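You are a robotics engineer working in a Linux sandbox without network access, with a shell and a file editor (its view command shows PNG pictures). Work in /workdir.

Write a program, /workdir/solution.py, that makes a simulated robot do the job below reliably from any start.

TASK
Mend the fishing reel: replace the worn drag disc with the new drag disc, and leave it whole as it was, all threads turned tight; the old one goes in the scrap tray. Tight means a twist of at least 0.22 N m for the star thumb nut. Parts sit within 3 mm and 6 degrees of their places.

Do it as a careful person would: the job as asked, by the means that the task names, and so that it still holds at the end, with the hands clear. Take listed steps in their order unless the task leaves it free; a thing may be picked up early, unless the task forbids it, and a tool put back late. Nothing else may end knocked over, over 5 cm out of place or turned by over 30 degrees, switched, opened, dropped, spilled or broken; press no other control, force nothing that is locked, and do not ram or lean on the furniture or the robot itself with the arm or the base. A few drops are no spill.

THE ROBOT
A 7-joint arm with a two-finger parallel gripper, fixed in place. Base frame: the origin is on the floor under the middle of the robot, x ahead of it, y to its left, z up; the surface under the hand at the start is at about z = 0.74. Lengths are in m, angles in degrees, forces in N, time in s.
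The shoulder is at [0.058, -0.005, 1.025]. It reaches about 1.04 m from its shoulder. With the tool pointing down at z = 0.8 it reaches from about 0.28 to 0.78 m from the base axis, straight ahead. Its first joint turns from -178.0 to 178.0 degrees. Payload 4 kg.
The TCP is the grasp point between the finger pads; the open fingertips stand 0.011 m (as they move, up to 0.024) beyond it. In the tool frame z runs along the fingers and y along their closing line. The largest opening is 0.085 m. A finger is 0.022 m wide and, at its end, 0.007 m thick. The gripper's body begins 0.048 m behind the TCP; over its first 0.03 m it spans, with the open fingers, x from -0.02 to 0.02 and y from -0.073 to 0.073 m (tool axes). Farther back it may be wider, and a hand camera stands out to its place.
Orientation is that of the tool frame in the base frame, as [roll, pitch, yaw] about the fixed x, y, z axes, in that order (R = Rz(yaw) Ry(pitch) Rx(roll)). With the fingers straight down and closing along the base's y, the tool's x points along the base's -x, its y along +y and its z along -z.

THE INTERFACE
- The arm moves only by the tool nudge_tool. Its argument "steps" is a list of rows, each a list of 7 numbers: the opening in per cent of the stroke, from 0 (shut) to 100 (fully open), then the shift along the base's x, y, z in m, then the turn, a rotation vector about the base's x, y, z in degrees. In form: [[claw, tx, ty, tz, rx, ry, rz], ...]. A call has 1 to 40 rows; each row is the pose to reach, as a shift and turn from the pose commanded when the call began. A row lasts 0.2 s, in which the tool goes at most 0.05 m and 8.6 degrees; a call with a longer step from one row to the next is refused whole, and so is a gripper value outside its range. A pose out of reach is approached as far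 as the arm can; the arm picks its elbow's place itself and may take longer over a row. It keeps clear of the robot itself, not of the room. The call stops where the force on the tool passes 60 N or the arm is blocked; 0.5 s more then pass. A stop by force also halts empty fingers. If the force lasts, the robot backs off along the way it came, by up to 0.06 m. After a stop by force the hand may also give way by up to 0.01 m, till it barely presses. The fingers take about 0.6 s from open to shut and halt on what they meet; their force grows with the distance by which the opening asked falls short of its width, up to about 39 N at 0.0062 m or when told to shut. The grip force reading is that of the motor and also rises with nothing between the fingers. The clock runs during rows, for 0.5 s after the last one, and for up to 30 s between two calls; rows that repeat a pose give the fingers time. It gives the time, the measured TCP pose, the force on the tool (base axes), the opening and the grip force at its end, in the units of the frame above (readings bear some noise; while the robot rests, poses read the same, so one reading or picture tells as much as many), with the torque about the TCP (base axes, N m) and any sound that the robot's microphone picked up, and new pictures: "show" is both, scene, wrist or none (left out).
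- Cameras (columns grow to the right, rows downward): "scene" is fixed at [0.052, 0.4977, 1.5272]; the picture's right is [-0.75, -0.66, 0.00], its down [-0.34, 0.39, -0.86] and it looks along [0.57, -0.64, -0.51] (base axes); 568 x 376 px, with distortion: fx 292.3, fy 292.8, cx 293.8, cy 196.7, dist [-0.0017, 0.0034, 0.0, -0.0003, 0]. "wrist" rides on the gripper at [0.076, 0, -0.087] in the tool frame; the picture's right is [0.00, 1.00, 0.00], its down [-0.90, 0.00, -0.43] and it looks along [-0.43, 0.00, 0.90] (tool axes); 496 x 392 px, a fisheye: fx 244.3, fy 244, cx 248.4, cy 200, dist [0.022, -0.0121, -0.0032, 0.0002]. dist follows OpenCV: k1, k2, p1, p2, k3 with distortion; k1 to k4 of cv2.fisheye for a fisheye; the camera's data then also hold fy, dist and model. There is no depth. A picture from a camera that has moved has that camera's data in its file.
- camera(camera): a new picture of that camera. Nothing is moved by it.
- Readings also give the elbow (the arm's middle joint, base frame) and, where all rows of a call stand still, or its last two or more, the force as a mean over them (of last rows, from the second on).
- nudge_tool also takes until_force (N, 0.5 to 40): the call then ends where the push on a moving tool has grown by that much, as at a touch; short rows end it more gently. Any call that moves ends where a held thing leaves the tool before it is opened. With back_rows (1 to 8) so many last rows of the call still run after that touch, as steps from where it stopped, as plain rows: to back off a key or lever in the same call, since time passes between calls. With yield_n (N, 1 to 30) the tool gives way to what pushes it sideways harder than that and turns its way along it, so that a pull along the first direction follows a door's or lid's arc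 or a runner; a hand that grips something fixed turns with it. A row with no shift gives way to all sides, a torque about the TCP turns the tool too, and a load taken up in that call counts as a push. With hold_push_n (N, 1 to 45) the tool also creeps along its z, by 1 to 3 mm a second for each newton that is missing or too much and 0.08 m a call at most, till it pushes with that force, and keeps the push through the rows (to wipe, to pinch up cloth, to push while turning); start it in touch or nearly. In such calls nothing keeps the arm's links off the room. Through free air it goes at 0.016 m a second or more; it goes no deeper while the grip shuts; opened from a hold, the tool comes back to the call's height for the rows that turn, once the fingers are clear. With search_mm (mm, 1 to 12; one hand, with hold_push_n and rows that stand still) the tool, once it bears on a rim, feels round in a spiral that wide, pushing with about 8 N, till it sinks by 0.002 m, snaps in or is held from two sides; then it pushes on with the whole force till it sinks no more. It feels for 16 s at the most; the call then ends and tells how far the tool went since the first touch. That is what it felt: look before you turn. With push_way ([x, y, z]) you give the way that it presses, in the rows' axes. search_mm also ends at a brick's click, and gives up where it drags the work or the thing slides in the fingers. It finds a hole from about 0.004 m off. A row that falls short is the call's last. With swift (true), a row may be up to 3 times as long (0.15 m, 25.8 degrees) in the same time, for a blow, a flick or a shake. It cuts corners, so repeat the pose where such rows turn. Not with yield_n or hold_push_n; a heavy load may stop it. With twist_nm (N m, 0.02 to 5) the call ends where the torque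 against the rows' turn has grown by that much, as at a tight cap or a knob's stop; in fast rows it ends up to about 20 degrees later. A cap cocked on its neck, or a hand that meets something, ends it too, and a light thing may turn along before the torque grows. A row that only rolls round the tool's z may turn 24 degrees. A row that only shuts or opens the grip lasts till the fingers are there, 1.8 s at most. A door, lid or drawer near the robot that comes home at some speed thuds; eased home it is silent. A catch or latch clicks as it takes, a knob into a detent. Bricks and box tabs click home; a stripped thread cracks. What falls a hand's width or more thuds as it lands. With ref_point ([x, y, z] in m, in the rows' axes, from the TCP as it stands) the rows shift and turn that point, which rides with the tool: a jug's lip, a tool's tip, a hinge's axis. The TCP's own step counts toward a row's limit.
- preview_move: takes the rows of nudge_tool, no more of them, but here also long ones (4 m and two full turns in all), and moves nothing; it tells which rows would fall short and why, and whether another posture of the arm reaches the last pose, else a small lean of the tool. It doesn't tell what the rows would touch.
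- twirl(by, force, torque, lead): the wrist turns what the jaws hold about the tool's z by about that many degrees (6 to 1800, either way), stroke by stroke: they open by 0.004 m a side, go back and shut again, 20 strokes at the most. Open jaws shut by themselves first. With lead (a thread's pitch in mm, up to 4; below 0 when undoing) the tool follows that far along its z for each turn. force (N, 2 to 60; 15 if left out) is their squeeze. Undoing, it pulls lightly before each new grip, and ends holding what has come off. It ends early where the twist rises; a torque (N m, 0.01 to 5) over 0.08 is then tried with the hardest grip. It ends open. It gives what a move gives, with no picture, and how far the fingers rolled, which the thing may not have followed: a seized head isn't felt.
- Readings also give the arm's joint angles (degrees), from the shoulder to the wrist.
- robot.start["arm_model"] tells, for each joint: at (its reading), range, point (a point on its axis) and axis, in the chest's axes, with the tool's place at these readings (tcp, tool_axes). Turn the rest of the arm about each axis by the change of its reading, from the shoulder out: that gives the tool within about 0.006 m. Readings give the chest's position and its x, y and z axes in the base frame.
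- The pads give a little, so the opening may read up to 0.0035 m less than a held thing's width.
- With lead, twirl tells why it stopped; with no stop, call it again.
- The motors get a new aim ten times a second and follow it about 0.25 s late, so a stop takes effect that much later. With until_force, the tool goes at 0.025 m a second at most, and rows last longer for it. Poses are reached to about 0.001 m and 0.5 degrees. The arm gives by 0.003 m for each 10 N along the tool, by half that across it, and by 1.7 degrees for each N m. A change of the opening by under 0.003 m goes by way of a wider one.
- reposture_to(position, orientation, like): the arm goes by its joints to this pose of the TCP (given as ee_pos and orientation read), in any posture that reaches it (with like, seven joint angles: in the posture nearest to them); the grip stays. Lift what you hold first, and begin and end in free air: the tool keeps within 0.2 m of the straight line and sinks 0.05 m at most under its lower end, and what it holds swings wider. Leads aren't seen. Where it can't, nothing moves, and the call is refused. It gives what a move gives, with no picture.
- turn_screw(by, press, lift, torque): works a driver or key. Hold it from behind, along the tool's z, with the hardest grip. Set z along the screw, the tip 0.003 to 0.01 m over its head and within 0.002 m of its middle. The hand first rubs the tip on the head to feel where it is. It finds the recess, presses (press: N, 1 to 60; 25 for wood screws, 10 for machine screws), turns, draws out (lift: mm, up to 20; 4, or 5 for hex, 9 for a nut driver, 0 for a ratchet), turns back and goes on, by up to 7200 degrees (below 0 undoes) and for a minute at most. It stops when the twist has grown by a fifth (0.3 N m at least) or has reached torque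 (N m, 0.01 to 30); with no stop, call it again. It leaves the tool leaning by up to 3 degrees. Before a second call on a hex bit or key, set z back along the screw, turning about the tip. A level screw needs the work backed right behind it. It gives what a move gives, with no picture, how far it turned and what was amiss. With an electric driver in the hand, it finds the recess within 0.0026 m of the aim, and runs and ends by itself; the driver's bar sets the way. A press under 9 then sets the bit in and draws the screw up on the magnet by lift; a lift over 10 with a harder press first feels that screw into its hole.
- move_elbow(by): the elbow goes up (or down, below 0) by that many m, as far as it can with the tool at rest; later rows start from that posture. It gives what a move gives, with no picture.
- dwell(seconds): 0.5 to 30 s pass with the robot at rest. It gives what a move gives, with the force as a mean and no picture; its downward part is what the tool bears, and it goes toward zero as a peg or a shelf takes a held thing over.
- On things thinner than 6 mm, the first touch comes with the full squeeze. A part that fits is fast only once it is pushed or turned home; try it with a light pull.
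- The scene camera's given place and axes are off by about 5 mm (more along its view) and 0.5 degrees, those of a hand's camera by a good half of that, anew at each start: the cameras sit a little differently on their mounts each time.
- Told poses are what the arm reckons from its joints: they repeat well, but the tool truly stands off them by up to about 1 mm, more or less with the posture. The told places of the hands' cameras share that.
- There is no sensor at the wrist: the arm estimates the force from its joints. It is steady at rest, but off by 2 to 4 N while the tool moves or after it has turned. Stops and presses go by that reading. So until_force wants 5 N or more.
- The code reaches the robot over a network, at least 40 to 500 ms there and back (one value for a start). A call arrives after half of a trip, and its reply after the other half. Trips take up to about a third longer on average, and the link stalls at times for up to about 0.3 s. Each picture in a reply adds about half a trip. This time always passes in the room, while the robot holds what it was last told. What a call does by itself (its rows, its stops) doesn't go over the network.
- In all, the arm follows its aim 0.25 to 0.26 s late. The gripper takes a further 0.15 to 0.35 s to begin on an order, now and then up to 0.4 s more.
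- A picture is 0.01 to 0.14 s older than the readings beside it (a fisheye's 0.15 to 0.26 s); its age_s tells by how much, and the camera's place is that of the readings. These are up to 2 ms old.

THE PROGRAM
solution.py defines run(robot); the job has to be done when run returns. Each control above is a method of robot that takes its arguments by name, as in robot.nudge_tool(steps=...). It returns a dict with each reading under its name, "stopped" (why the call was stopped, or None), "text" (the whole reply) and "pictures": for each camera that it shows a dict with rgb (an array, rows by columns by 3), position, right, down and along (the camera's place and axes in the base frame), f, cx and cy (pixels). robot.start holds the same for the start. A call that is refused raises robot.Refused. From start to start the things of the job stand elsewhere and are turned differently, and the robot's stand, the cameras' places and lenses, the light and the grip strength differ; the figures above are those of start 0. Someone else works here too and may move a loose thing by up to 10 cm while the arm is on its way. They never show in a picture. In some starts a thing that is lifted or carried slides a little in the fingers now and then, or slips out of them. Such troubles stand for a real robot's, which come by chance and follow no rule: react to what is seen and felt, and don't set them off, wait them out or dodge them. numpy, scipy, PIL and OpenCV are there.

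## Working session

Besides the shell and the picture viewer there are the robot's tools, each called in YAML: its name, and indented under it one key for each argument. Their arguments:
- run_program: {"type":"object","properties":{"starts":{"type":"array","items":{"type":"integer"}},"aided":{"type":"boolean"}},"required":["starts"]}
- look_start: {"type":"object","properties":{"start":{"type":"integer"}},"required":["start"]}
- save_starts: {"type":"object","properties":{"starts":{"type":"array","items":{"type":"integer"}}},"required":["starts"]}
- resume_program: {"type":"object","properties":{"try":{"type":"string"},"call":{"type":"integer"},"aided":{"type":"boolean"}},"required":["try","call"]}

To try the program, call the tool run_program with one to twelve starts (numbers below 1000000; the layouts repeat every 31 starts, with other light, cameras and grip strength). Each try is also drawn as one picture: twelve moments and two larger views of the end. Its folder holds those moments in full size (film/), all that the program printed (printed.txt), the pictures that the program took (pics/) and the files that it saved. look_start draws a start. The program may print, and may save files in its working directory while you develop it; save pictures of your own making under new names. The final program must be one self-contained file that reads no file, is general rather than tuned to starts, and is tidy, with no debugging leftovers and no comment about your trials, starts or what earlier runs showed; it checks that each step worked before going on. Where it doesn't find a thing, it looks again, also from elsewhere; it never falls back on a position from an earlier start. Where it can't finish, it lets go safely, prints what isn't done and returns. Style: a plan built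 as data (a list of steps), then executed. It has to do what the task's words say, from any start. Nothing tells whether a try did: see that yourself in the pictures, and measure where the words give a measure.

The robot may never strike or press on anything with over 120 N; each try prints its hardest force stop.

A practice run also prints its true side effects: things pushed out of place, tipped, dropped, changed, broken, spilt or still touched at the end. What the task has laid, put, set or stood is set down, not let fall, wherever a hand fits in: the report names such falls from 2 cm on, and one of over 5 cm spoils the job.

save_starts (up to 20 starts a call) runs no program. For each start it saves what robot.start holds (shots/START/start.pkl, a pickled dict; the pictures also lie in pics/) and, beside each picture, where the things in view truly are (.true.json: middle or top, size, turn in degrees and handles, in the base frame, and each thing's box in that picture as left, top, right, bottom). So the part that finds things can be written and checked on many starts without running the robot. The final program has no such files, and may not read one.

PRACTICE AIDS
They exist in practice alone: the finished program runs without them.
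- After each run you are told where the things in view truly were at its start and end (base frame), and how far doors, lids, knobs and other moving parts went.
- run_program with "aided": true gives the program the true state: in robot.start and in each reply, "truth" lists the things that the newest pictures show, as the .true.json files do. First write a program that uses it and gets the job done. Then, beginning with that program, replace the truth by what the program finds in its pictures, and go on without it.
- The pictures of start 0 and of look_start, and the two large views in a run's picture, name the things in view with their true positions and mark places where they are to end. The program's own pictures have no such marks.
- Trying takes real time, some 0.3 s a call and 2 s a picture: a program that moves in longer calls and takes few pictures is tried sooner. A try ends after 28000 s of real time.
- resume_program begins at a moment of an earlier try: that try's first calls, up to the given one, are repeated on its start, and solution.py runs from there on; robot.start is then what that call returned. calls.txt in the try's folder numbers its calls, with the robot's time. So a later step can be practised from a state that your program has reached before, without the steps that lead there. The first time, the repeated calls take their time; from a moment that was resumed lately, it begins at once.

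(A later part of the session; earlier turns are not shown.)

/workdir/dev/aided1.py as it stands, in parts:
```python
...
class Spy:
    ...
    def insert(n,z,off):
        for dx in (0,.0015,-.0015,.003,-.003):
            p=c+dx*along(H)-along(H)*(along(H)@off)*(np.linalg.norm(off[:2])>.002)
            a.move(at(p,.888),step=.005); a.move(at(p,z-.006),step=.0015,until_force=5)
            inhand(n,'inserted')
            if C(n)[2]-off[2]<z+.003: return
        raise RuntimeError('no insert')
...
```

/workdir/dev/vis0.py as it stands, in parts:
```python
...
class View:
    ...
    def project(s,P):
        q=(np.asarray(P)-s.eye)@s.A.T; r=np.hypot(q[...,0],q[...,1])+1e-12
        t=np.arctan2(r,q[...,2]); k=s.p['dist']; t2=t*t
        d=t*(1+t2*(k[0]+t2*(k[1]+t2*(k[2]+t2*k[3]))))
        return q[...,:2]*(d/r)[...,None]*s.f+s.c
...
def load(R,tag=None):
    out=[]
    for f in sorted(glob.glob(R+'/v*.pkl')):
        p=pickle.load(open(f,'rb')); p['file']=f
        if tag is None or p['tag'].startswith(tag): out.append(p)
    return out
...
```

```bash
cd /workdir; cat dev/aided1.py; cat dev/vis0.py; cat dev/t2.py
```

```text
import numpy as np, cv2, pickle
from scipy.spatial.transform import Rotation
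TABLE=0.74; OPEN=0.085
UP=np.array([0,0,1.0])
def wrap(a,p=360.0): return (a+p/2)%p-p/2
def bearing(p): return np.degrees(np.arctan2(p[1],p[0]))
def along(h): return np.array([np.cos(np.radians(h)),np.sin(np.radians(h)),0.0])
def tool_frame(h, lean=(0,0,0)):
    return Rotation.from_rotvec(lean,degrees=True)*Rotation.from_euler('xyz',[180,0,h+180],degrees=True)
def tip_reach(g): return np.interp(g,[0,.02,.04,.05,.06,.072,.085],[.024,.0241,.0228,.0213,.0192,.0158,.0112])
class Arm:
    def __init__(self, robot):
        self.robot=robot; self.state=robot.start
        self.heading=bearing(self.state['ee_pos'])+180+self.state['joint angles'][6]
        self.gap=min(OPEN,self.state['finger_gap']); self.adopt()
    @property
    def position(self): return np.array(self.state['ee_pos'],float)
    @property
    def frame(self): return Rotation.from_euler('xyz',self.state['orientation'],degrees=True)
    def adopt(self):
        self.aim=self.position; self.sent=self.position; self.sent_frame=self.frame
        off=(self.frame*tool_frame(self.heading).inv()).as_quat()
        self.heading+=wrap(np.degrees(2*np.arctan2(off[2],off[3])))
        self.lean=(self.frame*tool_frame(self.heading).inv()).as_rotvec(degrees=True)
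    def move(self,to=None,heading=None,lean=None,gap=None,step=0.03,turn=8.0,rest=0,free=True,**stops):
        begin=np.r_[self.aim,self.heading,self.lean]
        end=np.r_[self.aim if to is None else to,self.heading if heading is None else heading,self.lean if lean is None else lean]
        if gap is not None: self.gap=gap
        way=end-begin
        n=max(1,int(np.ceil(max(np.linalg.norm(way[:3])/step,(abs(way[3])+np.linalg.norm(way[4:]))/turn)-1e-6)))
        path=[begin+way*min(i,n)/n for i in range(1,n+rest+1)]
        per=min(40,int(175/max(abs(way[3])/n,1)))
        for i in range(0,len(path),per):
            leg=path[i:i+per]
            rows=[[100*self.gap/OPEN,*(p[:3]-self.sent),*(tool_frame(p[3],p[4:])*self.sent_frame.inv()).as_rotvec(degrees=True)] for p in leg]
            self.state=self.robot.nudge_tool(steps=np.array(rows).tolist(),**stops)
            if self.state['stopped']:
                if "row's line" in self.state['stopped'] and np.abs(way[3:]).max()<0.5:
                    u=way[:3]/np.linalg.norm(way[:3])
                    self.aim=self.sent=begin[:3]+u*((self.position-begin[:3])@u)
                    self.sent_frame=tool_frame(self.heading,self.lean)
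                else: self.adopt()
                return False
            self.aim,self.heading,self.lean=leg[-1][:3],leg[-1][3],leg[-1][4:]
            self.sent,self.sent_frame=self.aim,tool_frame(self.heading,self.lean)
        if free: self.trim(0.3)
        return True
    def trim(self,g):
        self.sent=self.sent+g*(self.position-self.sent)
        self.sent_frame=Rotation.from_rotvec(g*(self.frame*self.sent_frame.inv()).as_rotvec())*self.sent_frame

import pickle, sys
class Spy:
    """Practice only: logs the calls and stores the pictures."""
    def __init__(s, robot):
        s.r=robot; s.start=robot.start; s.Refused=robot.Refused; s.truth={}; s.n=0; s.last=robot.start; s.take(robot.start)
        s.log=open('log.txt','w')
    def take(s,rep):
        for t in rep.get('truth') or []: s.truth[t['name']]=t
    def say(s,*a):
        print(*a,file=s.log,flush=True)
    def __getattr__(s,name):
        def call(**kw):
            f=sys._getframe(1); st=[]
            while f and f.f_code.co_name not in('run','<module>'): st.append(f.f_code.co_name); f=f.f_back
            rep=getattr(s.r,name)(**kw); s.n+=1; s.take(rep)
            if name=='camera':
                d=dict(rep['pictures'][kw['camera']]); d.update(truth=rep.get('truth'),known=dict(s.truth),stack=st[::-1],state={k:s.last[k] for k in('ee_pos','orientation','finger_gap')},tag=getattr(s,'tag',''))
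                pickle.dump(d,open(f'v{s.n:04d}.pkl','wb')); s.say(s.n,'PIC','>'.join(st[::-1]),s.tag)
            elif 'ee_pos' in rep:
                s.last=r=rep
                keys=('clock','ee_pos','orientation','ft_','finger_','joint','elbow','chest','mean force')
                s.say(s.n,'>'.join(st[::-1]),'t',r['clock'],r['ee_pos'],r['orientation'],'F',r['ft_force'],'T',r['ft_torque'][2],'g',r['finger_gap'],r['finger_force'],'j',r['joint angles'][2],r['joint angles'][6],[l[:110] for l in r['text'].split('\n') if not l.startswith(keys)] or '')
            return rep
        return call
    tag=''

def run(robot):
    R=Spy(robot); a=Arm(R); T=R.truth
    def pic(tag): R.tag=tag; R.camera(camera='wrist')
    def C(n): return np.array(T[n].get('centre',T[n].get('top')))
    def at(p,z): return np.array([p[0],p[1],z])
    def inhand(n,tag):
        pic(tag+':'+n); d=a.frame.inv().apply(C(n)-a.position)*1000
        R.say('   INHAND',tag,n,d.round(1),'tilt',T[n]['tilt'],'yaw',round(wrap(T[n]['yaw']-a.heading)),'gap',a.state['finger_gap'], T[n]['centre'])
        if a.state['finger_gap']<0.005: raise RuntimeError('lost '+n+' '+tag+str(T[n]))
    c=C('reel spool'); H=T['reel spool']['yaw']+270
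    def head(p,h,per=180,pref=None):
        b=bearing(p); hs=[h+k*per for k in range(-20,20) if 0<=h+k*per-b<=360]
        return min(hs,key=lambda h:abs(h-b-180)+1e5*max(0,0.10-np.linalg.norm((p-0.076*along(h)-c)[:2])))
    a.move(at(c-0.1*along(bearing(c)),1.1),heading=bearing(c)+180); pic('survey')
    a.move(at(c,1.0),heading=H); pic('cal')
    for dh,z in((-120,.97),(-120,.89),(120,.89),(120,.97),(0,.89)):
        a.move(at(c,z),heading=H+dh); pic('cal')
    spots=[]
    for k in range(3):
        G=[c+u*along(H)+v*along(H+90) for u in np.arange(-.02,.22,.01) for v in np.arange(-.25,.25,.01)]
        G=[g for g in G if np.linalg.norm((g-c)[:2])>.15 and .38<np.linalg.norm(g[:2])<.72 and np.linalg.norm((g-C('new drag disc'))[:2])>.08 and np.linalg.norm((g-C('reel scrap'))[:2])>.13 and all(np.linalg.norm(g-s)>.08 for s in spots)]
        spots.append(min(G,key=lambda g:np.linalg.norm(g-c)+0.2*np.linalg.norm(g[:2])))
    def put(n,p,z,w):
        inhand(n,'lifted')
        a.move(at(p,.895),heading=head(p,a.heading)); inhand(n,'carried')
        a.move(at(p,z+.012)); inhand(n,'low')
        a.move(at(p,z-.006),step=.001,until_force=5)
        a.move(gap=w+.014); a.move(at(p,.895)); pic('placed:'+n)
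    def fetch(n,dz,w,per=180):
        a.move(at(C(n),.97),gap=OPEN); pic('over:'+n); p=C(n)
        h=head(p,T[n]['yaw'],60) if per==60 else head(p,bearing(p-c) if np.linalg.norm((p-c)[:2])<.14 else H)
        a.move(at(p,.895),heading=h,gap=w+.016); a.move(at(p,.80)); pic('near:'+n)
        if np.linalg.norm(C(n)-p)>.003: R.say('   MOVED',n,p,C(n)); a.move(at(p,.895)); return fetch(n,dz,w,per)
        a.move(at(p,TABLE+dz)); a.move(gap=0); inhand(n,'gripped')
        a.move(at(p,.895)); inhand(n,'raised')
        a.move(at(c,.895),heading=H); a.move(at(c,.889)); inhand(n,'above')
        off=C(n)-a.position
        return off
    def insert(n,z,off):
        for dx in (0,.0015,-.0015,.003,-.003):
            p=c+dx*along(H)-along(H)*(along(H)@off)*(np.linalg.norm(off[:2])>.002)
            a.move(at(p,.888),step=.005); a.move(at(p,z-.006),step=.0015,until_force=5)
            inhand(n,'inserted')
            if C(n)[2]-off[2]<z+.003: return
        raise RuntimeError('no insert')
    try:
        a.move(gap=.035); a.move(at(c,.8755)); a.move(gap=0,free=False); inhand('spindle cap','gripped')
        c=c+along(H+90)*(along(H+90)@(a.position-c))
        a.move(at(c,.895),step=.002); put('spindle cap',spots[0],.767,.016)
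        a.move(at(c,.895),heading=H-90,gap=.06); pic('nut'); z=.8565
        for k in range(16):
            a.move(at(c,z)); a.move(gap=0,free=False)
            if k==0: c=c+along(H)*(along(H)@(a.position-c)); R.say('   AXIS',c)
            z+=.0006
            a.move(at(c,z),heading=H+90,free=False); a.move(at(c,z+.003),free=False)
            if a.position[2]-z>.002: break
            a.move(at(c,z),gap=.058); a.move(heading=H-90)
        inhand('star thumb nut','gripped')
        a.move(at(c,.895),step=.004); put('star thumb nut',spots[1],.7635,.046)
        a.move(at(c,.895),heading=H,gap=.04); pic('plate'); a.move(at(c,.85)); a.move(gap=0); inhand('pressure plate','gripped')
        a.move(at(c,.895),step=.004); put('pressure plate',spots[2],.77,.024)
        a.move(at(C('reel scrap'),.97),gap=OPEN); pic('tray')
        a.move(at(c,.895),heading=H,gap=.052); pic('worn'); a.move(at(c,.8345)); a.move(gap=0); inhand('worn drag disc','gripped')
        a.move(at(c,.895),step=.004); put('worn drag disc',C('reel scrap'),.768,.036)
        insert('new drag disc',.836,fetch('new drag disc',.025,.038)); a.move(gap=.052); a.move(at(c,.895)); pic('on:new drag disc')
        insert('pressure plate',.85,fetch('pressure plate',.03,.024)); a.move(gap=.04); a.move(at(c,.895)); pic('on:pressure plate')
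        insert('star thumb nut',.8635,fetch('star thumb nut',.0238,.046,60))
        z=a.position[2]-.001; total=0
        for k in range(30):
            a.move(at(c,z),gap=.0397,free=False); h0=a.heading
            ok=a.move(at(c,z-.0012*(h0-H+60)/360),heading=H-60,turn=4.5,twist_nm=.45,free=False)
            total+=h0-a.heading; z-=.0012*(h0-a.heading)/360
            if not ok:
                for j in range(8):
                    if a.state['finger_gap']>.0442: break
                    a.move(heading=a.heading-3,free=False,rest=2); total+=3
            R.say('   TOTAL',total)
            if a.state['finger_gap']>.0442: break
            if ok: a.move(gap=.058); a.move(heading=H+120)
        a.move(gap=.06); pic('nutopen'); a.move(at(c,.895)); pic('on:star thumb nut'); R.say('   NUT',T['star thumb nut'])
        insert('spindle cap',.876,fetch('spindle cap',.0265,.016))
        a.move(a.aim-[0,0,.012],step=.001,until_force=16); a.move(gap=.035); a.move(at(c,.895)); pic('on:spindle cap')
        print('done')
    except RuntimeError as e:
        print(e); R.say('   LOST',e)
        a.move(at(a.aim,.97),gap=OPEN); pic('lost')
import numpy as np, cv2, pickle, glob
from scipy.spatial.transform import Rotation
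from scipy.optimize import least_squares
class View:
    def __init__(s,p,mount=np.zeros(7)):
        s.p=p; s.rgb=p['rgb']; s.remount(mount)
    def remount(s,m):
        p=s.p; A=np.array([p['right'],p['down'],p['along']])
        s.eye=np.array(p['position'])+m[:3]@A; s.A=Rotation.from_rotvec(m[3:6]).as_matrix()@A
        s.f=np.array([p['f'],p['fy']])*(1+m[6]); s.c=np.array([p['cx'],p['cy']]); return s
    def project(s,P):
        q=(np.asarray(P)-s.eye)@s.A.T; r=np.hypot(q[...,0],q[...,1])+1e-12
        t=np.arctan2(r,q[...,2]); k=s.p['dist']; t2=t*t
        d=t*(1+t2*(k[0]+t2*(k[1]+t2*(k[2]+t2*k[3]))))
        return q[...,:2]*(d/r)[...,None]*s.f+s.c
    def plan(s,c,z,half,res,yaw=0):
        g=np.arange(-half,half+res/2,res); X,Y=np.meshgrid(g,g); a=np.radians(yaw)
        P=np.dstack([c[0]+X*np.cos(a)-Y*np.sin(a),c[1]+X*np.sin(a)+Y*np.cos(a),X*0+z]); uv=s.project(P).astype(np.float32)
        return cv2.remap(s.rgb,uv,None,cv2.INTER_CUBIC)
def load(R,tag=None):
    out=[]
    for f in sorted(glob.glob(R+'/v*.pkl')):
        p=pickle.load(open(f,'rb')); p['file']=f
        if tag is None or p['tag'].startswith(tag): out.append(p)
    return out
def grid(ims,cols,out='pics/a.png'):
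    ims=list(ims)
    while len(ims)%cols: ims.append(np.zeros_like(ims[0]))
    cv2.imwrite(out,np.vstack([np.hstack(ims[i:i+cols]) for i in range(0,len(ims),cols)])[...,::-1])
from vis0 import *
def dots(v,c,z=0.803,half=0.07,res=0.0005):
    im=v.plan(c,z,half,res).astype(np.float32)
    b=np.clip(im[...,2]-im[...,0],0,None)
    g=np.arange(-16,17)*res; r=np.hypot(*np.meshgrid(g,g))
    T=np.clip((r-0.0048)/0.0015,-.5,.5).astype(np.float32)
    S=cv2.matchTemplate(b,T,cv2.TM_CCOEFF_NORMED)
    out=[]
    for i,j in np.argwhere((S==cv2.dilate(S,np.ones((15,15))))&(S>0.75)):
        if not(0<i<S.shape[0]-1 and 0<j<S.shape[1]-1): continue
        w=im[i:i+33,j:j+33]; ring=w[(r>0.0062)&(r<0.008)]; core=w[r<0.003]
        if np.mean(ring[:,2]>2*ring[:,0])<0.97 or core[:,2].mean()>ring[:,2].mean()*.85: continue
        sub=lambda a,b,c:0.5*(a-c)/(a-2*b+c)
        out.append([c[0]-half+(j+16+sub(*S[i,j-1:j+2]))*res,c[1]-half+(i+16+sub(*S[i-1:i+2,j]))*res,z])
    return np.array(out).reshape(-1,3)
def calib(R,tags,free,pr=True):
    obs=[]
    for p in load(R):
        if not p['tag'].startswith(tags): continue
        t=p['known']['reel spool']; c=np.array(t['centre']); v=View(p)
        if np.linalg.norm((v.eye-c)[:2])>0.2: continue
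        for d in dots(v,c):
            a=np.degrees(np.arctan2(*(d-c)[1::-1]))
            if abs(np.linalg.norm((d-c)[:2])-0.036)<0.008: obs.append((v,np.round(a/45)*45,v.project(d)))
    def res(x):
        r=[]
        for v,a,uv in obs:
            a=np.radians(a)+x[10]; r.append(v.remount(x[:7]).project([c[0]+x[7]+(0.036+x[11])*np.cos(a),c[1]+x[8]+(0.036+x[11])*np.sin(a),0.803+x[9]])-uv)
        return np.r_[np.ravel(r)/0.2,x/free]
    o=least_squares(res,np.zeros(12),x_scale=free,loss='soft_l1')
    if pr: print(R,len(obs),(o.x*1000).round(1),'rms',(0.2*np.sqrt(np.mean(o.fun[:-12]**2))).round(2))
    return o.x
if __name__=='__main__':
  np.set_printoptions(suppress=True,linewidth=150)
  for s in (1,2,3,4):
    R=f'runs/012_start{s}'
    calib(R,('',),np.array([.005]*3+[.01]*3+[.02]+[.01]*3+[.1,.01]))
    calib(R,('cal',),np.array([.003]*3+[.005]*3+[.005]+[.01]*3+[.1,.00001]))
```

```bash
cd /workdir; cat dev/mont.py; cat dev/short.sh; python3 - <<'E'
import sys; sys.path.insert(0,'dev')
from vis0 import *
L=load('runs/012_start1')
for i,p in enumerate(L): print(i,p['file'][-9:],p['tag'],p['state'])
print(L[0].keys()); print(L[0]['known'])
E
```

```text
import sys,pickle,cv2,numpy as np
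out=sys.argv[1]; sc=float(sys.argv[2]); cols=int(sys.argv[3]); fs=sys.argv[4:]
crop=None
if fs[0].startswith('crop='):
    crop=list(map(int,fs[0][5:].split(','))); fs=fs[1:]
ims=[]
for f in fs:
    im=pickle.load(open(f,'rb'))['rgb'][...,::-1].copy() if f.endswith('pkl') else cv2.imread(f)
    if crop: im=im[crop[1]:crop[3],crop[0]:crop[2]]
    im=cv2.resize(im,None,fx=sc,fy=sc,interpolation=cv2.INTER_CUBIC)
    cv2.putText(im,'/'.join(f.split('/')[-2:])[-30:],(5,15),0,0.45,(0,255,255),1)
    ims.append(im)
while len(ims)%cols: ims.append(np.zeros_like(ims[0]))
cv2.imwrite(out,np.vstack([np.hstack(ims[i:i+cols]) for i in range(0,len(ims),cols)]))
R=${1:-$(ls -d runs/* | tail -1)}; grep -v "^move\|X \[\]\|X \['mean force[^']*'\]" $R/printed.txt | sed 's/| t [0-9.]* p / /; s/T \[[^]]*, /T /; s/o \[[^]]*, /o /; s/j7.*//' | cut -c1-150 | head -120
0 v0002.pkl survey {'ee_pos': [0.4144, 0.3775, 1.0994], 'orientation': [-180.0, -0.1, 42.2], 'finger_gap': 0.0853}
1 v0004.pkl cal {'ee_pos': [0.4878, 0.4448, 1.001], 'orientation': [-179.8, 0.4, 45.2], 'finger_gap': 0.0853}
2 v0006.pkl cal {'ee_pos': [0.4878, 0.445, 0.97], 'orientation': [-179.9, -0.1, -75.0], 'finger_gap': 0.0853}
3 v0008.pkl cal {'ee_pos': [0.4887, 0.4452, 0.8894], 'orientation': [179.7, 0.1, -74.8], 'finger_gap': 0.0853}
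4 v0011.pkl cal {'ee_pos': [0.4883, 0.4455, 0.8902], 'orientation': [179.9, -0.2, 164.9], 'finger_gap': 0.0853}
5 v0013.pkl cal {'ee_pos': [0.4879, 0.4446, 0.9701], 'orientation': [179.9, -0.2, 164.9], 'finger_gap': 0.0853}
6 v0015.pkl cal {'ee_pos': [0.4874, 0.4452, 0.8896], 'orientation': [-179.7, 0.2, 45.1], 'finger_gap': 0.0853}
7 v0019.pkl gripped:spindle cap {'ee_pos': [0.4869, 0.4454, 0.8757], 'orientation': [-179.9, -0.1, 45.1], 'finger_gap': 0.0161}
8 v0021.pkl lifted:spindle cap {'ee_pos': [0.4878, 0.4457, 0.8952], 'orientation': [-180.0, -0.1, 45.1], 'finger_gap': 0.0161}
9 v0024.pkl carried:spindle cap {'ee_pos': [0.3819, 0.3391, 0.8955], 'orientation': [180.0, 0.1, -135.0], 'finger_gap': 0.0161}
10 v0026.pkl low:spindle cap {'ee_pos': [0.3819, 0.3392, 0.7787], 'orientation': [-180.0, 0.1, -134.9], 'finger_gap': 0.0161}
11 v0030.pkl placed:spindle cap {'ee_pos': [0.3822, 0.3394, 0.8956], 'orientation': [179.7, -0.1, -134.9], 'finger_gap': 0.0301}
12 v0032.pkl nut {'ee_pos': [0.4878, 0.4453, 0.8949], 'orientation': [179.7, -0.1, -45.2], 'finger_gap': 0.0601}
13 v0134.pkl gripped:star thumb nut {'ee_pos': [0.4874, 0.4452, 0.8675], 'orientation': [179.8, 0.0, 134.8], 'finger_gap': 0.0437}
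14 v0136.pkl lifted:star thumb nut {'ee_pos': [0.487, 0.4454, 0.8952], 'orientation': [179.8, 0.0, 134.8], 'finger_gap': 0.0437}
15 v0138.pkl carried:star thumb nut {'ee_pos': [0.3394, 0.4092, 0.8953], 'orientation': [-179.9, -0.2, 134.8], 'finger_gap': 0.0437}
16 v0140.pkl low:star thumb nut {'ee_pos': [0.3395, 0.4097, 0.7752], 'orientation': [-179.8, -0.2, 134.8], 'finger_gap': 0.0437}
17 v0144.pkl placed:star thumb nut {'ee_pos': [0.3393, 0.4095, 0.8953], 'orientation': [179.8, 0.1, 135.3], 'finger_gap': 0.0605}
18 v0146.pkl plate {'ee_pos': [0.4871, 0.4458, 0.895], 'orientation': [-180.0, 0.4, 45.2], 'finger_gap': 0.0403}
19 v0149.pkl gripped:pressure plate {'ee_pos': [0.4873, 0.4457, 0.8498], 'orientation': [-180.0, 0.0, 44.8], 'finger_gap': 0.0239}
20 v0151.pkl lifted:pressure plate {'ee_pos': [0.4874, 0.4457, 0.8956], 'orientation': [-180.0, 0.0, 44.8], 'finger_gap': 0.0239}
21 v0153.pkl carried:pressure plate {'ee_pos': [0.4666, 0.2969, 0.8953], 'orientation': [-180.0, -0.1, 44.8], 'finger_gap': 0.0239}
22 v0155.pkl low:pressure plate {'ee_pos': [0.4662, 0.2967, 0.7812], 'orientation': [180.0, 0.0, 45.3], 'finger_gap': 0.0239}
23 v0159.pkl placed:pressure plate {'ee_pos': [0.4671, 0.2963, 0.8952], 'orientation': [-179.8, 0.1, 44.8], 'finger_gap': 0.0381}
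24 v0161.pkl tray {'ee_pos': [0.6419, 0.2912, 0.9702], 'orientation': [-179.9, 0.1, 44.9], 'finger_gap': 0.0853}
25 v0163.pkl worn {'ee_pos': [0.487, 0.4454, 0.8943], 'orientation': [180.0, 0.2, 45.2], 'finger_gap': 0.0524}
26 v0166.pkl gripped:worn drag disc {'ee_pos': [0.4875, 0.4455, 0.8345], 'orientation': [-179.9, 0.1, 45.2], 'finger_gap': 0.0381}
27 v0168.pkl lifted:worn drag disc {'ee_pos': [0.4871, 0.446, 0.8955], 'orientation': [-179.9, 0.1, 45.2], 'finger_gap': 0.0381}
28 v0170.pkl carried:worn drag disc {'ee_pos': [0.6423, 0.2911, 0.8948], 'orientation': [-179.8, 0.1, 44.8], 'finger_gap': 0.0381}
29 v0172.pkl low:worn drag disc {'ee_pos': [0.6415, 0.2909, 0.7802], 'orientation': [-179.9, 0.1, 44.8], 'finger_gap': 0.0381}
30 v0176.pkl placed:worn drag disc {'ee_pos': [0.6412, 0.2911, 0.8947], 'orientation': [-179.9, 0.1, 44.8], 'finger_gap': 0.0499}
31 v0178.pkl over:new drag disc {'ee_pos': [0.3734, 0.5607, 0.9697], 'orientation': [179.8, 0.1, 45.2], 'finger_gap': 0.0849}
32 v0181.pkl near:new drag disc {'ee_pos': [0.3731, 0.5611, 0.8], 'orientation': [180.0, 0.2, 45.2], 'finger_gap': 0.0539}
33 v0184.pkl gripped:new drag disc {'ee_pos': [0.3731, 0.5612, 0.7644], 'orientation': [-179.7, 0.1, 44.9], 'finger_gap': 0.0375}
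34 v0186.pkl raised:new drag disc {'ee_pos': [0.3729, 0.5607, 0.8952], 'orientation': [-179.8, 0.1, 44.9], 'finger_gap': 0.0375}
35 v0189.pkl above:new drag disc {'ee_pos': [0.4877, 0.4458, 0.8888], 'orientation': [-179.9, 0.0, 44.9], 'finger_gap': 0.0375}
36 v0192.pkl inserted:new drag disc {'ee_pos': [0.4875, 0.4461, 0.8354], 'orientation': [-179.9, 0.0, 44.9], 'finger_gap': 0.0375}
37 v0195.pkl on:new drag disc {'ee_pos': [0.487, 0.4452, 0.8953], 'orientation': [-179.9, -0.1, 44.9], 'finger_gap': 0.0527}
38 v0197.pkl over:pressure plate {'ee_pos': [0.4673, 0.2953, 0.9702], 'orientation': [-179.9, -0.2, 44.9], 'finger_gap': 0.0853}
39 v0200.pkl near:pressure plate {'ee_pos': [0.4687, 0.2962, 0.7996], 'orientation': [-179.9, 0.2, 44.9], 'finger_gap': 0.0403}
40 v0203.pkl gripped:pressure plate {'ee_pos': [0.4682, 0.296, 0.7697], 'orientation': [-179.9, 0.2, 45.4], 'finger_gap': 0.0239}
41 v0205.pkl raised:pressure plate {'ee_pos': [0.4675, 0.2961, 0.8949], 'orientation': [-179.9, 0.1, 44.9], 'finger_gap': 0.0239}
42 v0208.pkl above:pressure plate {'ee_pos': [0.4878, 0.446, 0.8886], 'orientation': [-179.9, 0.1, 44.9], 'finger_gap': 0.0239}
43 v0211.pkl inserted:pressure plate {'ee_pos': [0.4873, 0.4454, 0.8496], 'orientation': [-179.9, 0.0, 44.9], 'finger_gap': 0.0239}
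44 v0214.pkl on:pressure plate {'ee_pos': [0.4871, 0.4453, 0.8948], 'orientation': [-179.9, 0.0, 44.9], 'finger_gap': 0.04}
45 v0216.pkl over:star thumb nut {'ee_pos': [0.3396, 0.4093, 0.97], 'orientation': [-180.0, 0.0, 45.3], 'finger_gap': 0.0853}
46 v0219.pkl near:star thumb nut {'ee_pos': [0.3398, 0.4095, 0.8003], 'orientation': [180.0, 0.2, 74.1], 'finger_gap': 0.0623}
47 v0222.pkl gripped:star thumb nut {'ee_pos': [0.3403, 0.4106, 0.764], 'orientation': [-179.8, -0.3, 74.1], 'finger_gap': 0.0437}
48 v0224.pkl raised:star thumb nut {'ee_pos': [0.3399, 0.4099, 0.895], 'orientation': [179.9, -0.1, 74.0], 'finger_gap': 0.0437}
49 v0227.pkl above:star thumb nut {'ee_pos': [0.4873, 0.4458, 0.889], 'orientation': [-179.8, 0.2, 45.1], 'finger_gap': 0.0437}
50 v0230.pkl inserted:star thumb nut {'ee_pos': [0.4876, 0.4461, 0.864], 'orientation': [-179.7, 0.1, 45.1], 'finger_gap': 0.0431}
51 v0306.pkl nutopen {'ee_pos': [0.4871, 0.4457, 0.8556], 'orientation': [-179.9, -0.1, -15.0], 'finger_gap': 0.0605}
52 v0308.pkl on:star thumb nut {'ee_pos': [0.4873, 0.4455, 0.8955], 'orientation': [-179.9, -0.1, -15.0], 'finger_gap': 0.0605}
53 v0310.pkl over:spindle cap {'ee_pos': [0.3818, 0.3388, 0.9696], 'orientation': [-179.7, -0.1, -15.0], 'finger_gap': 0.0853}
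54 v0313.pkl near:spindle cap {'ee_pos': [0.3826, 0.3388, 0.8], 'orientation': [179.8, 0.3, -135.0], 'finger_gap': 0.0316}
55 v0316.pkl gripped:spindle cap {'ee_pos': [0.3823, 0.3391, 0.766], 'orientation': [-179.8, 0.0, -135.0], 'finger_gap': 0.0161}
56 v0318.pkl raised:spindle cap {'ee_pos': [0.3816, 0.3391, 0.8952], 'orientation': [179.9, -0.2, -135.0], 'finger_gap': 0.0161}
57 v0322.pkl above:spindle cap {'ee_pos': [0.4871, 0.4461, 0.8893], 'orientation': [180.0, 0.1, 45.0], 'finger_gap': 0.0161}
58 v0325.pkl inserted:spindle cap {'ee_pos': [0.4861, 0.4446, 0.8759], 'orientation': [-179.9, 0.1, 45.0], 'finger_gap': 0.0161}
59 v0329.pkl on:spindle cap {'ee_pos': [0.4871, 0.4454, 0.8949], 'orientation': [-179.9, 0.0, 45.0], 'finger_gap': 0.0353}
dict_keys(['position', 'right', 'down', 'along', 'f', 'cx', 'cy', 'fy', 'dist', 'model', 'age_s', 'rgb', 'truth', 'known', 'stack', 'state', 'tag', 'file'])
{'reel spool': {'name': 'reel spool', 'centre': [0.488, 0.445, 0.799], 'size': [0.1, 0.1, 0.05], 'yaw': -45.0, 'tilt': 0, 'foot_top_z': [0.774, 0.824], 'handles': [[0.488, 0.445, 0.807]]}, 'new drag disc': {'name': 'new drag disc', 'centre': [0.373, 0.561, 0.744], 'size': [0.038, 0.036, 0.009], 'yaw': -2.0, 'tilt': 0, 'foot_top_z': [0.74, 0.749]}, 'pressure plate': {'name': 'pressure plate', 'centre': [0.488, 0.445, 0.826], 'size': [0.038, 0.036, 0.013], 'yaw': -45.0, 'tilt': 0, 'foot_top_z': [0.82, 0.833]}, 'star thumb nut': {'name': 'star thumb nut', 'centre': [0.488, 0.445, 0.839], 'size': [0.046, 0.043, 0.012], 'yaw': -45.0, 'tilt': 0, 'foot_top_z': [0.833, 0.845]}, 'spindle cap': {'name': 'spindle cap', 'centre': [0.488, 0.445, 0.856], 'size': [0.016, 0.016, 0.015], 'yaw': -45.0, 'tilt': 0, 'foot_top_z': [0.849, 0.864]}, 'worn drag disc': {'name': 'worn drag disc', 'centre':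 [0.488, 0.445, 0.815], 'size': [0.038, 0.036, 0.009], 'yaw': -45.0, 'tilt': 0, 'foot_top_z': [0.811, 0.82]}, 'reel scrap': {'name': 'reel scrap', 'top': [0.642, 0.291, 0.744], 'size': [0.109, 0.084], 'yaw': -78.0}, 'scrap tray': {'name': 'scrap tray', 'centre': [0.642, 0.291, 0.751], 'size': [0.115, 0.09, 0.022], 'yaw': -78.0, 'tilt': 0, 'foot_top_z': [0.74, 0.762]}}
```

View /workdir/start0/pics/000_scene.png

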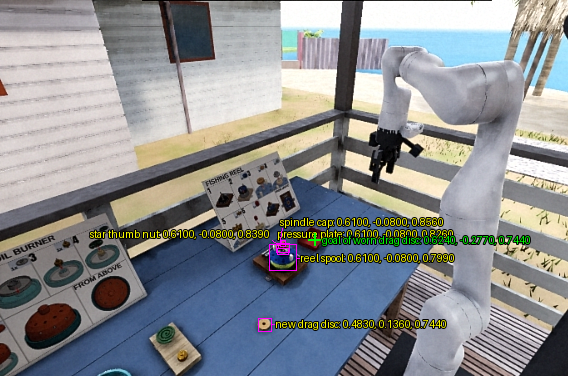

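```bash
cd /workdir; R=runs/012_start1; python3 dev/mont.py pics/a.png 1 3 $R/v0002.pkl $R/v0004.pkl $R/v0015.pkl $R/v0161.pkl $R/v0197.pkl $R/v0200.pkl $R/v0208.pkl $R/v0219.pkl $R/v0227.pkl
```

```text
(no output)
```

View /workdir/pics/a.png

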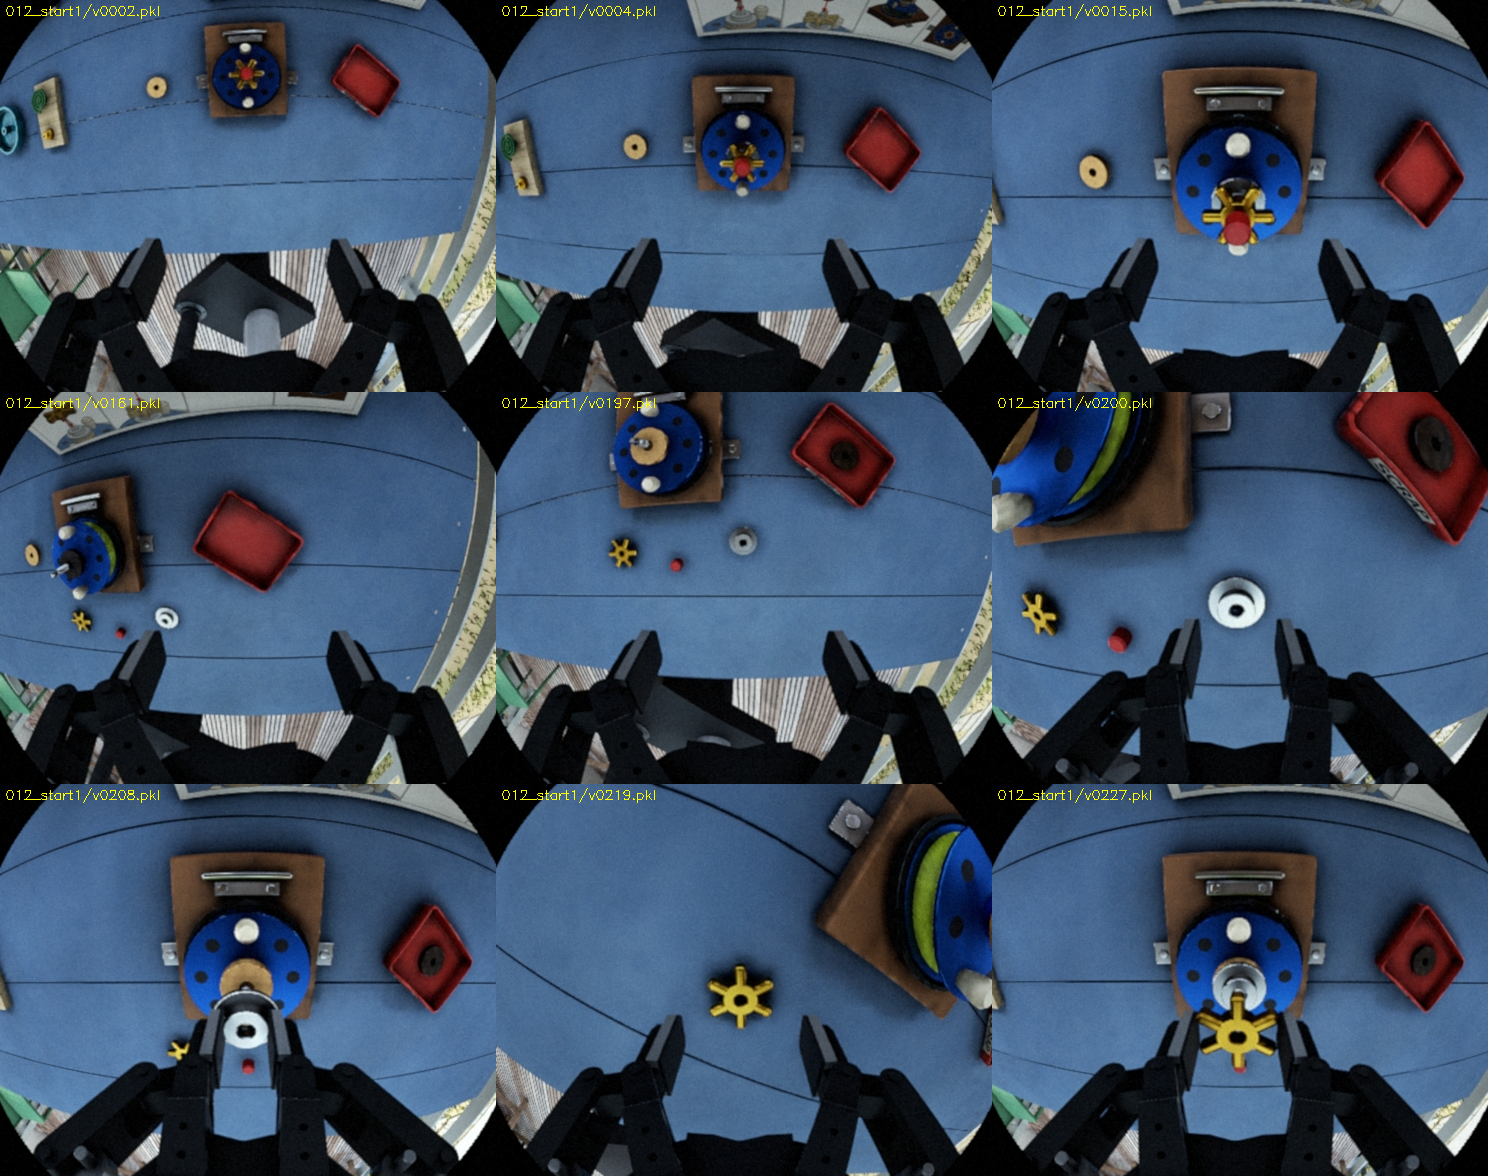

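```bash
cd /workdir; cat > dev/t4.py <<'E'
from vis0 import *
import json
np.set_printoptions(suppress=True,linewidth=170,precision=3)
for s in range(0,31):
    st=pickle.load(open(f'shots/{s}/start.pkl','rb')); m=st['arm_model']
    if s==0: print(m); print(st.keys()); print({k:v for k,v in st['pictures']['scene'].items() if k!='rgb'})
    T={}
    for f in glob.glob(f'shots/{s}/pics/*.true.json'):
        j=json.load(open(f)); j=j if isinstance(j,list) else j.get('things',j)
        for t in j: T[t['name']]=t
    L=T.get('reel leaflet')
    def dl(n):
        if n not in T or not L: return None
        d=np.array(T[n]['centre'][:2])-L['centre'][:2]; a=np.radians(L['yaw']); q=np.array([d@[np.cos(a),np.sin(a)],d@[-np.sin(a),np.cos(a)]])
        return round(float(np.linalg.norm(np.maximum(np.abs(q)-np.array(L['size'][:2])/2,0))),3), round(float(np.linalg.norm(T[n]['centre'][:2])),3)
    print(s,st['chest position'],np.array(st['ee_pos']),np.array(st['pictures']['scene']['position']),'reel',dl('reel spool'),'disc',dl('new drag disc'),'tray',dl('scrap tray'))
E
python3 dev/t4.py
```

```text
{'at': [-25.15, 13.59, 21.92, 74.77, -5.02, 92.51, -133.72], 'range': [[-175.0, 175.0], [-126.0, 126.0], [-175.0, 175.0], [2.0, 145.0], [-175.0, 175.0], [-117.0, 117.0], [-175.0, 175.0]], 'point': [[0.06, 0.0, -0.1284], [0.0577, -0.0049, 0.0], [0.0998, -0.0316, 0.2045], [0.1491, -0.0483, 0.4084], [0.2976, -0.1944, 0.4172], [0.3709, -0.2708, 0.422], [0.3711, -0.2709, 0.2546]], 'axis': [[0.0, 0.0, 1.0], [0.425, 0.9052, 0.0], [-0.2127, 0.0999, -0.972], [0.7228, 0.6855, -0.0877], [-0.6903, 0.7221, -0.0451], [0.7228, 0.691, -0.0003], [-0.0006, 0.001, 1.0]], 'slides': [False, False, False, False, False, False, False], 'tcp': [0.3712, -0.271, 0.1125], 'tool_axes': [[-1.0, 0.0002, -0.0006], [0.0002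, 1.0, -0.001], [0.0006, -0.001, -1.0]]}
dict_keys(['stopped', 'text', 'clock', 'ee_pos', 'orientation', 'ft_force', 'ft_torque', 'finger_gap', 'finger_force', 'joint angles', 'elbow', 'chest position', 'chest axes', 'pictures', 'arm_model'])
{'position': array([0.052, 0.498, 1.527]), 'right': array([-0.75 , -0.662,  0.   ]), 'down': array([-0.341,  0.386, -0.857]), 'along': array([ 0.567, -0.643, -0.515]), 'f': 292.3, 'cx': 293.8, 'cy': 196.7, 'fy': 292.8, 'dist': array([-0.002,  0.003,  0.   , -0.   ,  0.   ]), 'model': 'radial', 'age_s': 0.084}
0 [-0.0, -0.0, 1.0247] [ 0.371 -0.271  1.137] [0.052 0.498 1.527] reel None disc None tray None
1 [0.0, 0.0001, 1.0247] [0.295 0.336 1.127] [0.05  0.648 1.526] reel None disc None tray None
2 [-0.0001, -0.0, 1.0248] [0.102 0.362 1.106] [ 0.399 -0.647  1.527] reel None disc None tray None
3 [-0.0, 0.0001, 1.0248] [0.284 0.247 1.135] [0.052 0.5   1.366] reel None disc None tray None
4 [-0.0, -0.0, 1.0249] [0.424 0.18  1.09 ] [ 0.052 -0.648  1.367] reel None disc None tray None
5 [0.0001, -0.0, 1.0247] [0.293 0.236 1.115] [0.051 0.647 1.527] reel None disc None tray None
6 [-0.0002, -0.0, 1.0248] [0.528 0.129 1.078] [0.4   0.648 1.526] reel None disc None tray None
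7 [-0.0001, -0.0, 1.0248] [0.402 0.134 1.056] [ 0.053 -0.499  1.368] reel None disc None tray None
8 [0.0, 0.0001, 1.0247] [0.307 0.217 1.117] [ 0.401 -0.647  1.367] reel None disc None tray None
9 [0.0001, 0.0001, 1.0249] [0.419 0.19  1.121] [ 0.222 -0.498  1.527] reel None disc None tray None
10 [-0.0001, -0.0001, 1.0249] [ 0.362 -0.352  1.058] [0.219 0.647 1.527] reel None disc None tray None
11 [0.0, -0.0001, 1.0249] [0.201 0.413 1.059] [0.4   0.65  1.526] reel None disc None tray None
12 [0.0, 0.0001, 1.0247] [ 0.435 -0.324  1.051] [0.052 0.648 1.368] reel None disc None tray None
13 [0.0001, 0.0002, 1.0249] [ 0.351 -0.298  1.103] [ 0.401 -0.498  1.366] reel None disc None tray None
14 [-0.0, 0.0001, 1.0249] [0.456 0.06  1.044] [0.05  0.497 1.525] reel None disc None tray None
15 [0.0, 0.0001, 1.0248] [ 0.457 -0.051  1.069] [0.223 0.648 1.367] reel None disc None tray None
16 [0.0, -0.0, 1.025] [0.257 0.274 1.127] [0.398 0.649 1.366] reel None disc None tray None
17 [-0.0001, 0.0001, 1.0247] [0.405 0.143 1.095] [ 0.222 -0.498  1.367] reel None disc None tray None
18 [0.0, 0.0, 1.0247] [0.447 0.072 1.065] [ 0.221 -0.499  1.526] reel None disc None tray None
19 [-0.0, -0.0002, 1.0247] [0.472 0.262 1.093] [ 0.22  -0.497  1.367] reel None disc None tray None
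20 [0.0001, -0.0, 1.025] [0.299 0.348 1.053] [ 0.053 -0.648  1.528] reel None disc None tray None
21 [0.0001, -0.0001, 1.0249] [0.295 0.353 1.099] [ 0.221 -0.647  1.367] reel None disc None tray None
22 [-0.0, 0.0001, 1.0248] [0.204 0.412 1.087] [ 0.221 -0.497  1.369] reel None disc None tray None
23 [-0.0, 0.0, 1.0249] [0.097 0.364 1.118] [ 0.4   -0.498  1.526] reel None disc None tray None
24 [-0.0001, 0.0, 1.0249] [0.457 0.051 1.122] [0.401 0.497 1.367] reel (0.131, 0.561) disc (0.204, 0.485) tray None
25 [-0.0001, 0.0002, 1.0247] [0.443 0.122 1.05 ] [0.052 0.649 1.367] reel None disc None tray None
26 [-0.0001, -0.0002, 1.0247] [0.19  0.325 1.146] [0.399 0.648 1.367] reel None disc None tray None
27 [0.0002, -0.0, 1.0247] [0.418 0.19  1.107] [0.223 0.649 1.367] reel None disc None tray None
28 [0.0001, 0.0, 1.0249] [ 0.437 -0.021  1.055] [0.22  0.648 1.367] reel None disc None tray None
29 [-0.0, -0.0001, 1.0248] [0.373 0.05  1.146] [ 0.053 -0.499  1.527] reel None disc None tray None
30 [-0.0, -0.0, 1.0246] [0.28  0.251 1.125] [0.398 0.649 1.367] reel None disc None tray None
```

```bash
cd /workdir; cat > dev/t5.py <<'E'
from vis0 import *
import collections
np.set_printoptions(suppress=True,linewidth=170,precision=2)
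def tones(rgb):
    L=np.log(cv2.GaussianBlur(rgb.astype(np.float32),(0,0),0.7)+8)
    s=L[20:220:4,60:440:4].reshape(-1,3); b=s[:,2]-s[:,0]; m=(b>0.25)&(b<1.2)
    return L,np.median(s[m],0)
def ring(c,r,z,n=24): a=np.arange(n)*2*np.pi/n; return np.c_[c[0]+r*np.cos(a),c[1]+r*np.sin(a),0*a+z]
D=collections.defaultdict(list)
for R in sorted(glob.glob('runs/012*')+glob.glob('runs/013*')):
    ws=[]
    for p in load(R):
        v=View(p); L,w=tones(p['rgb']); ws.append(w); L=L-w
        T={t['name']:t for t in p['truth']}; K=p['known']; c=np.array(K['reel spool']['centre']); a=np.radians(K['reel spool']['yaw']+90); u=np.array([np.cos(a),np.sin(a),0]); vv=np.array([-u[1],u[0],0])
        def add(n,P):
            uv=np.round(v.project(P)).astype(int); ok=(uv[:,1]>5)&(uv[:,1]<222)&(uv[:,0]>60)&(uv[:,0]<440)
            if ok.all(): D[n].append(L[uv[:,1],uv[:,0]])
        for n,r in(('new drag disc',.012),('worn drag disc',.012),('pressure plate',.012),('star thumb nut',.008),('spindle cap',.002)):
            if n in T and T[n]['foot_top_z'][0]<.746: add(n,ring(T[n]['centre'],r,T[n]['foot_top_z'][1]))
        if 'scrap tray' in T: add('tray',ring(T['scrap tray']['centre'],.033,.75))
        if np.linalg.norm((v.eye-c)[:2])<.09:
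            for sg in(1,-1):
                add('board',ring(c+.075*u+sg*.052*vv,.006,.76,6)); add('bracket',ring(c+sg*.08*vv,.003,.742,6)); add('knob',ring(c+.039*u,.003,.824,6))
                add('spool',ring(c+.036*(.38*u+sg*.92*vv),.003,.803,6)); add('shadow',ring(c+.05*u+sg*.082*vv,.003,.74,6))
            add('frame',ring(c+.055*u,.0005,.776,3))
    ws=np.array(ws); print(R,len(ws),np.exp(np.median(ws,0))-8,'sd',ws.std(0),'br',np.percentile(ws[:,2]-ws[:,0],[0,50,100]))
for n,d in D.items():
    d=np.vstack(d); q=[5,25,50,75,95]
    print(f'{n:16s}',len(d),'r-g',np.percentile(d[:,0]-d[:,1],q),'g-b',np.percentile(d[:,1]-d[:,2],q),'g',np.percentile(d[:,1],q))
E
python3 dev/t5.py
```

```text
runs/012_start1 60 [ 59.37  86.45 121.53] sd [0.16 0.16 0.16] br [0.61 0.65 0.7 ]
runs/012_start2 60 [ 81.01 108.21 140.76] sd [0.15 0.15 0.14] br [0.47 0.5  0.61]
runs/012_start3 60 [55.53 72.62 96.22] sd [0.12 0.12 0.12] br [0.47 0.49 0.55]
runs/012_start4 23 [ 56.75  79.86 109.13] sd [0.11 0.11 0.11] br [0.57 0.6  0.62]
runs/013_start0 10 [ 87.95 114.79 156.84] sd [0.04 0.04 0.04] br [0.5  0.55 0.55]
runs/013_start10 10 [ 75.8  102.66 136.22] sd [0.07 0.07 0.07] br [0.54 0.54 0.55]
runs/013_start11 10 [ 75.23 106.96 150.11] sd [0.05 0.05 0.04] br [0.63 0.64 0.65]
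runs/013_start12 10 [ 88.77 123.58 163.38] sd [0.04 0.04 0.04] br [0.57 0.57 0.58]
runs/013_start4 10 [ 61.95  88.83 121.06] sd [0.04 0.04 0.04] br [0.61 0.61 0.62]
runs/013_start5 10 [ 74.23 104.91 137.91] sd [0.04 0.03 0.03] br [0.57 0.57 0.57]
runs/013_start6 10 [ 65.54  92.32 127.14] sd [0.05 0.05 0.05] br [0.6  0.61 0.61]
runs/013_start7 10 [ 60.39  89.49 130.89] sd [0.03 0.03 0.03] br [0.7  0.71 0.71]
runs/013_start8 10 [ 70.76  97.27 127.79] sd [0.04 0.04 0.04] br [0.54 0.54 0.55]
runs/013_start9 8 [ 93.19 129.53 168.57] sd [0.05 0.05 0.04] br [0.51 0.56 0.56]
new drag disc    1920 r-g [0.41 0.43 0.48 0.5  0.53] g-b [0.56 0.66 0.69 0.71 0.74] g [0.28 0.43 0.51 0.67 0.79]
tray             864 r-g [1.08 1.32 1.48 1.57 1.69] g-b [0.29 0.33 0.36 0.39 0.45] g [-1.59 -1.27 -1.04 -0.75 -0.38]
board            1188 r-g [0.62 0.64 0.65 0.67 0.71] g-b [0.56 0.6  0.63 0.65 0.7 ] g [-0.53 -0.31 -0.23 -0.16 -0.05]
bracket          1164 r-g [0.26 0.29 0.33 0.39 0.5 ] g-b [0.25 0.27 0.3  0.34 0.46] g [-0.5  -0.14  0.16  0.43  0.76]
knob             1164 r-g [0.26 0.28 0.3  0.32 0.34] g-b [0.29 0.32 0.37 0.38 0.4 ] g [0.1  0.66 0.83 0.93 1.02]
spool            1176 r-g [-1.06 -0.96 -0.85 -0.73 -0.44] g-b [-0.66 -0.6  -0.55 -0.48 -0.41] g [-1.27 -0.86 -0.43 -0.25 -0.  ]
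shadow           1182 r-g [-0.03 -0.    0.02  0.04  0.17] g-b [-0.04 -0.01 -0.    0.02  0.06] g [-0.65 -0.48 -0.34 -0.24 -0.15]
frame            327 r-g [-0.72  0.14  0.2   0.27  0.33] g-b [-0.64  0.09  0.18  0.25  0.37] g [-2.04 -1.73 -1.46 -1.16  0.31]
spindle cap      1128 r-g [1.12 1.28 1.45 1.56 1.7 ] g-b [0.18 0.25 0.28 0.31 0.34] g [-1.46 -0.88 -0.75 -0.47 -0.25]
star thumb nut   624 r-g [0.42 0.53 0.59 0.67 0.81] g-b [0.89 1.26 1.37 1.47 1.67] g [-1.53 -0.43  0.1   0.33  0.53]
pressure plate   336 r-g [0.18 0.23 0.24 0.33 0.42] g-b [0.16 0.22 0.24 0.3  0.36] g [-0.2   0.12  0.54  0.75  0.94]
worn drag disc   528 r-g [0.26 0.43 0.55 0.63 0.71] g-b [0.26 0.36 0.45 0.54 0.62] g [-1.8  -1.59 -1.27 -0.94  0.02]
```

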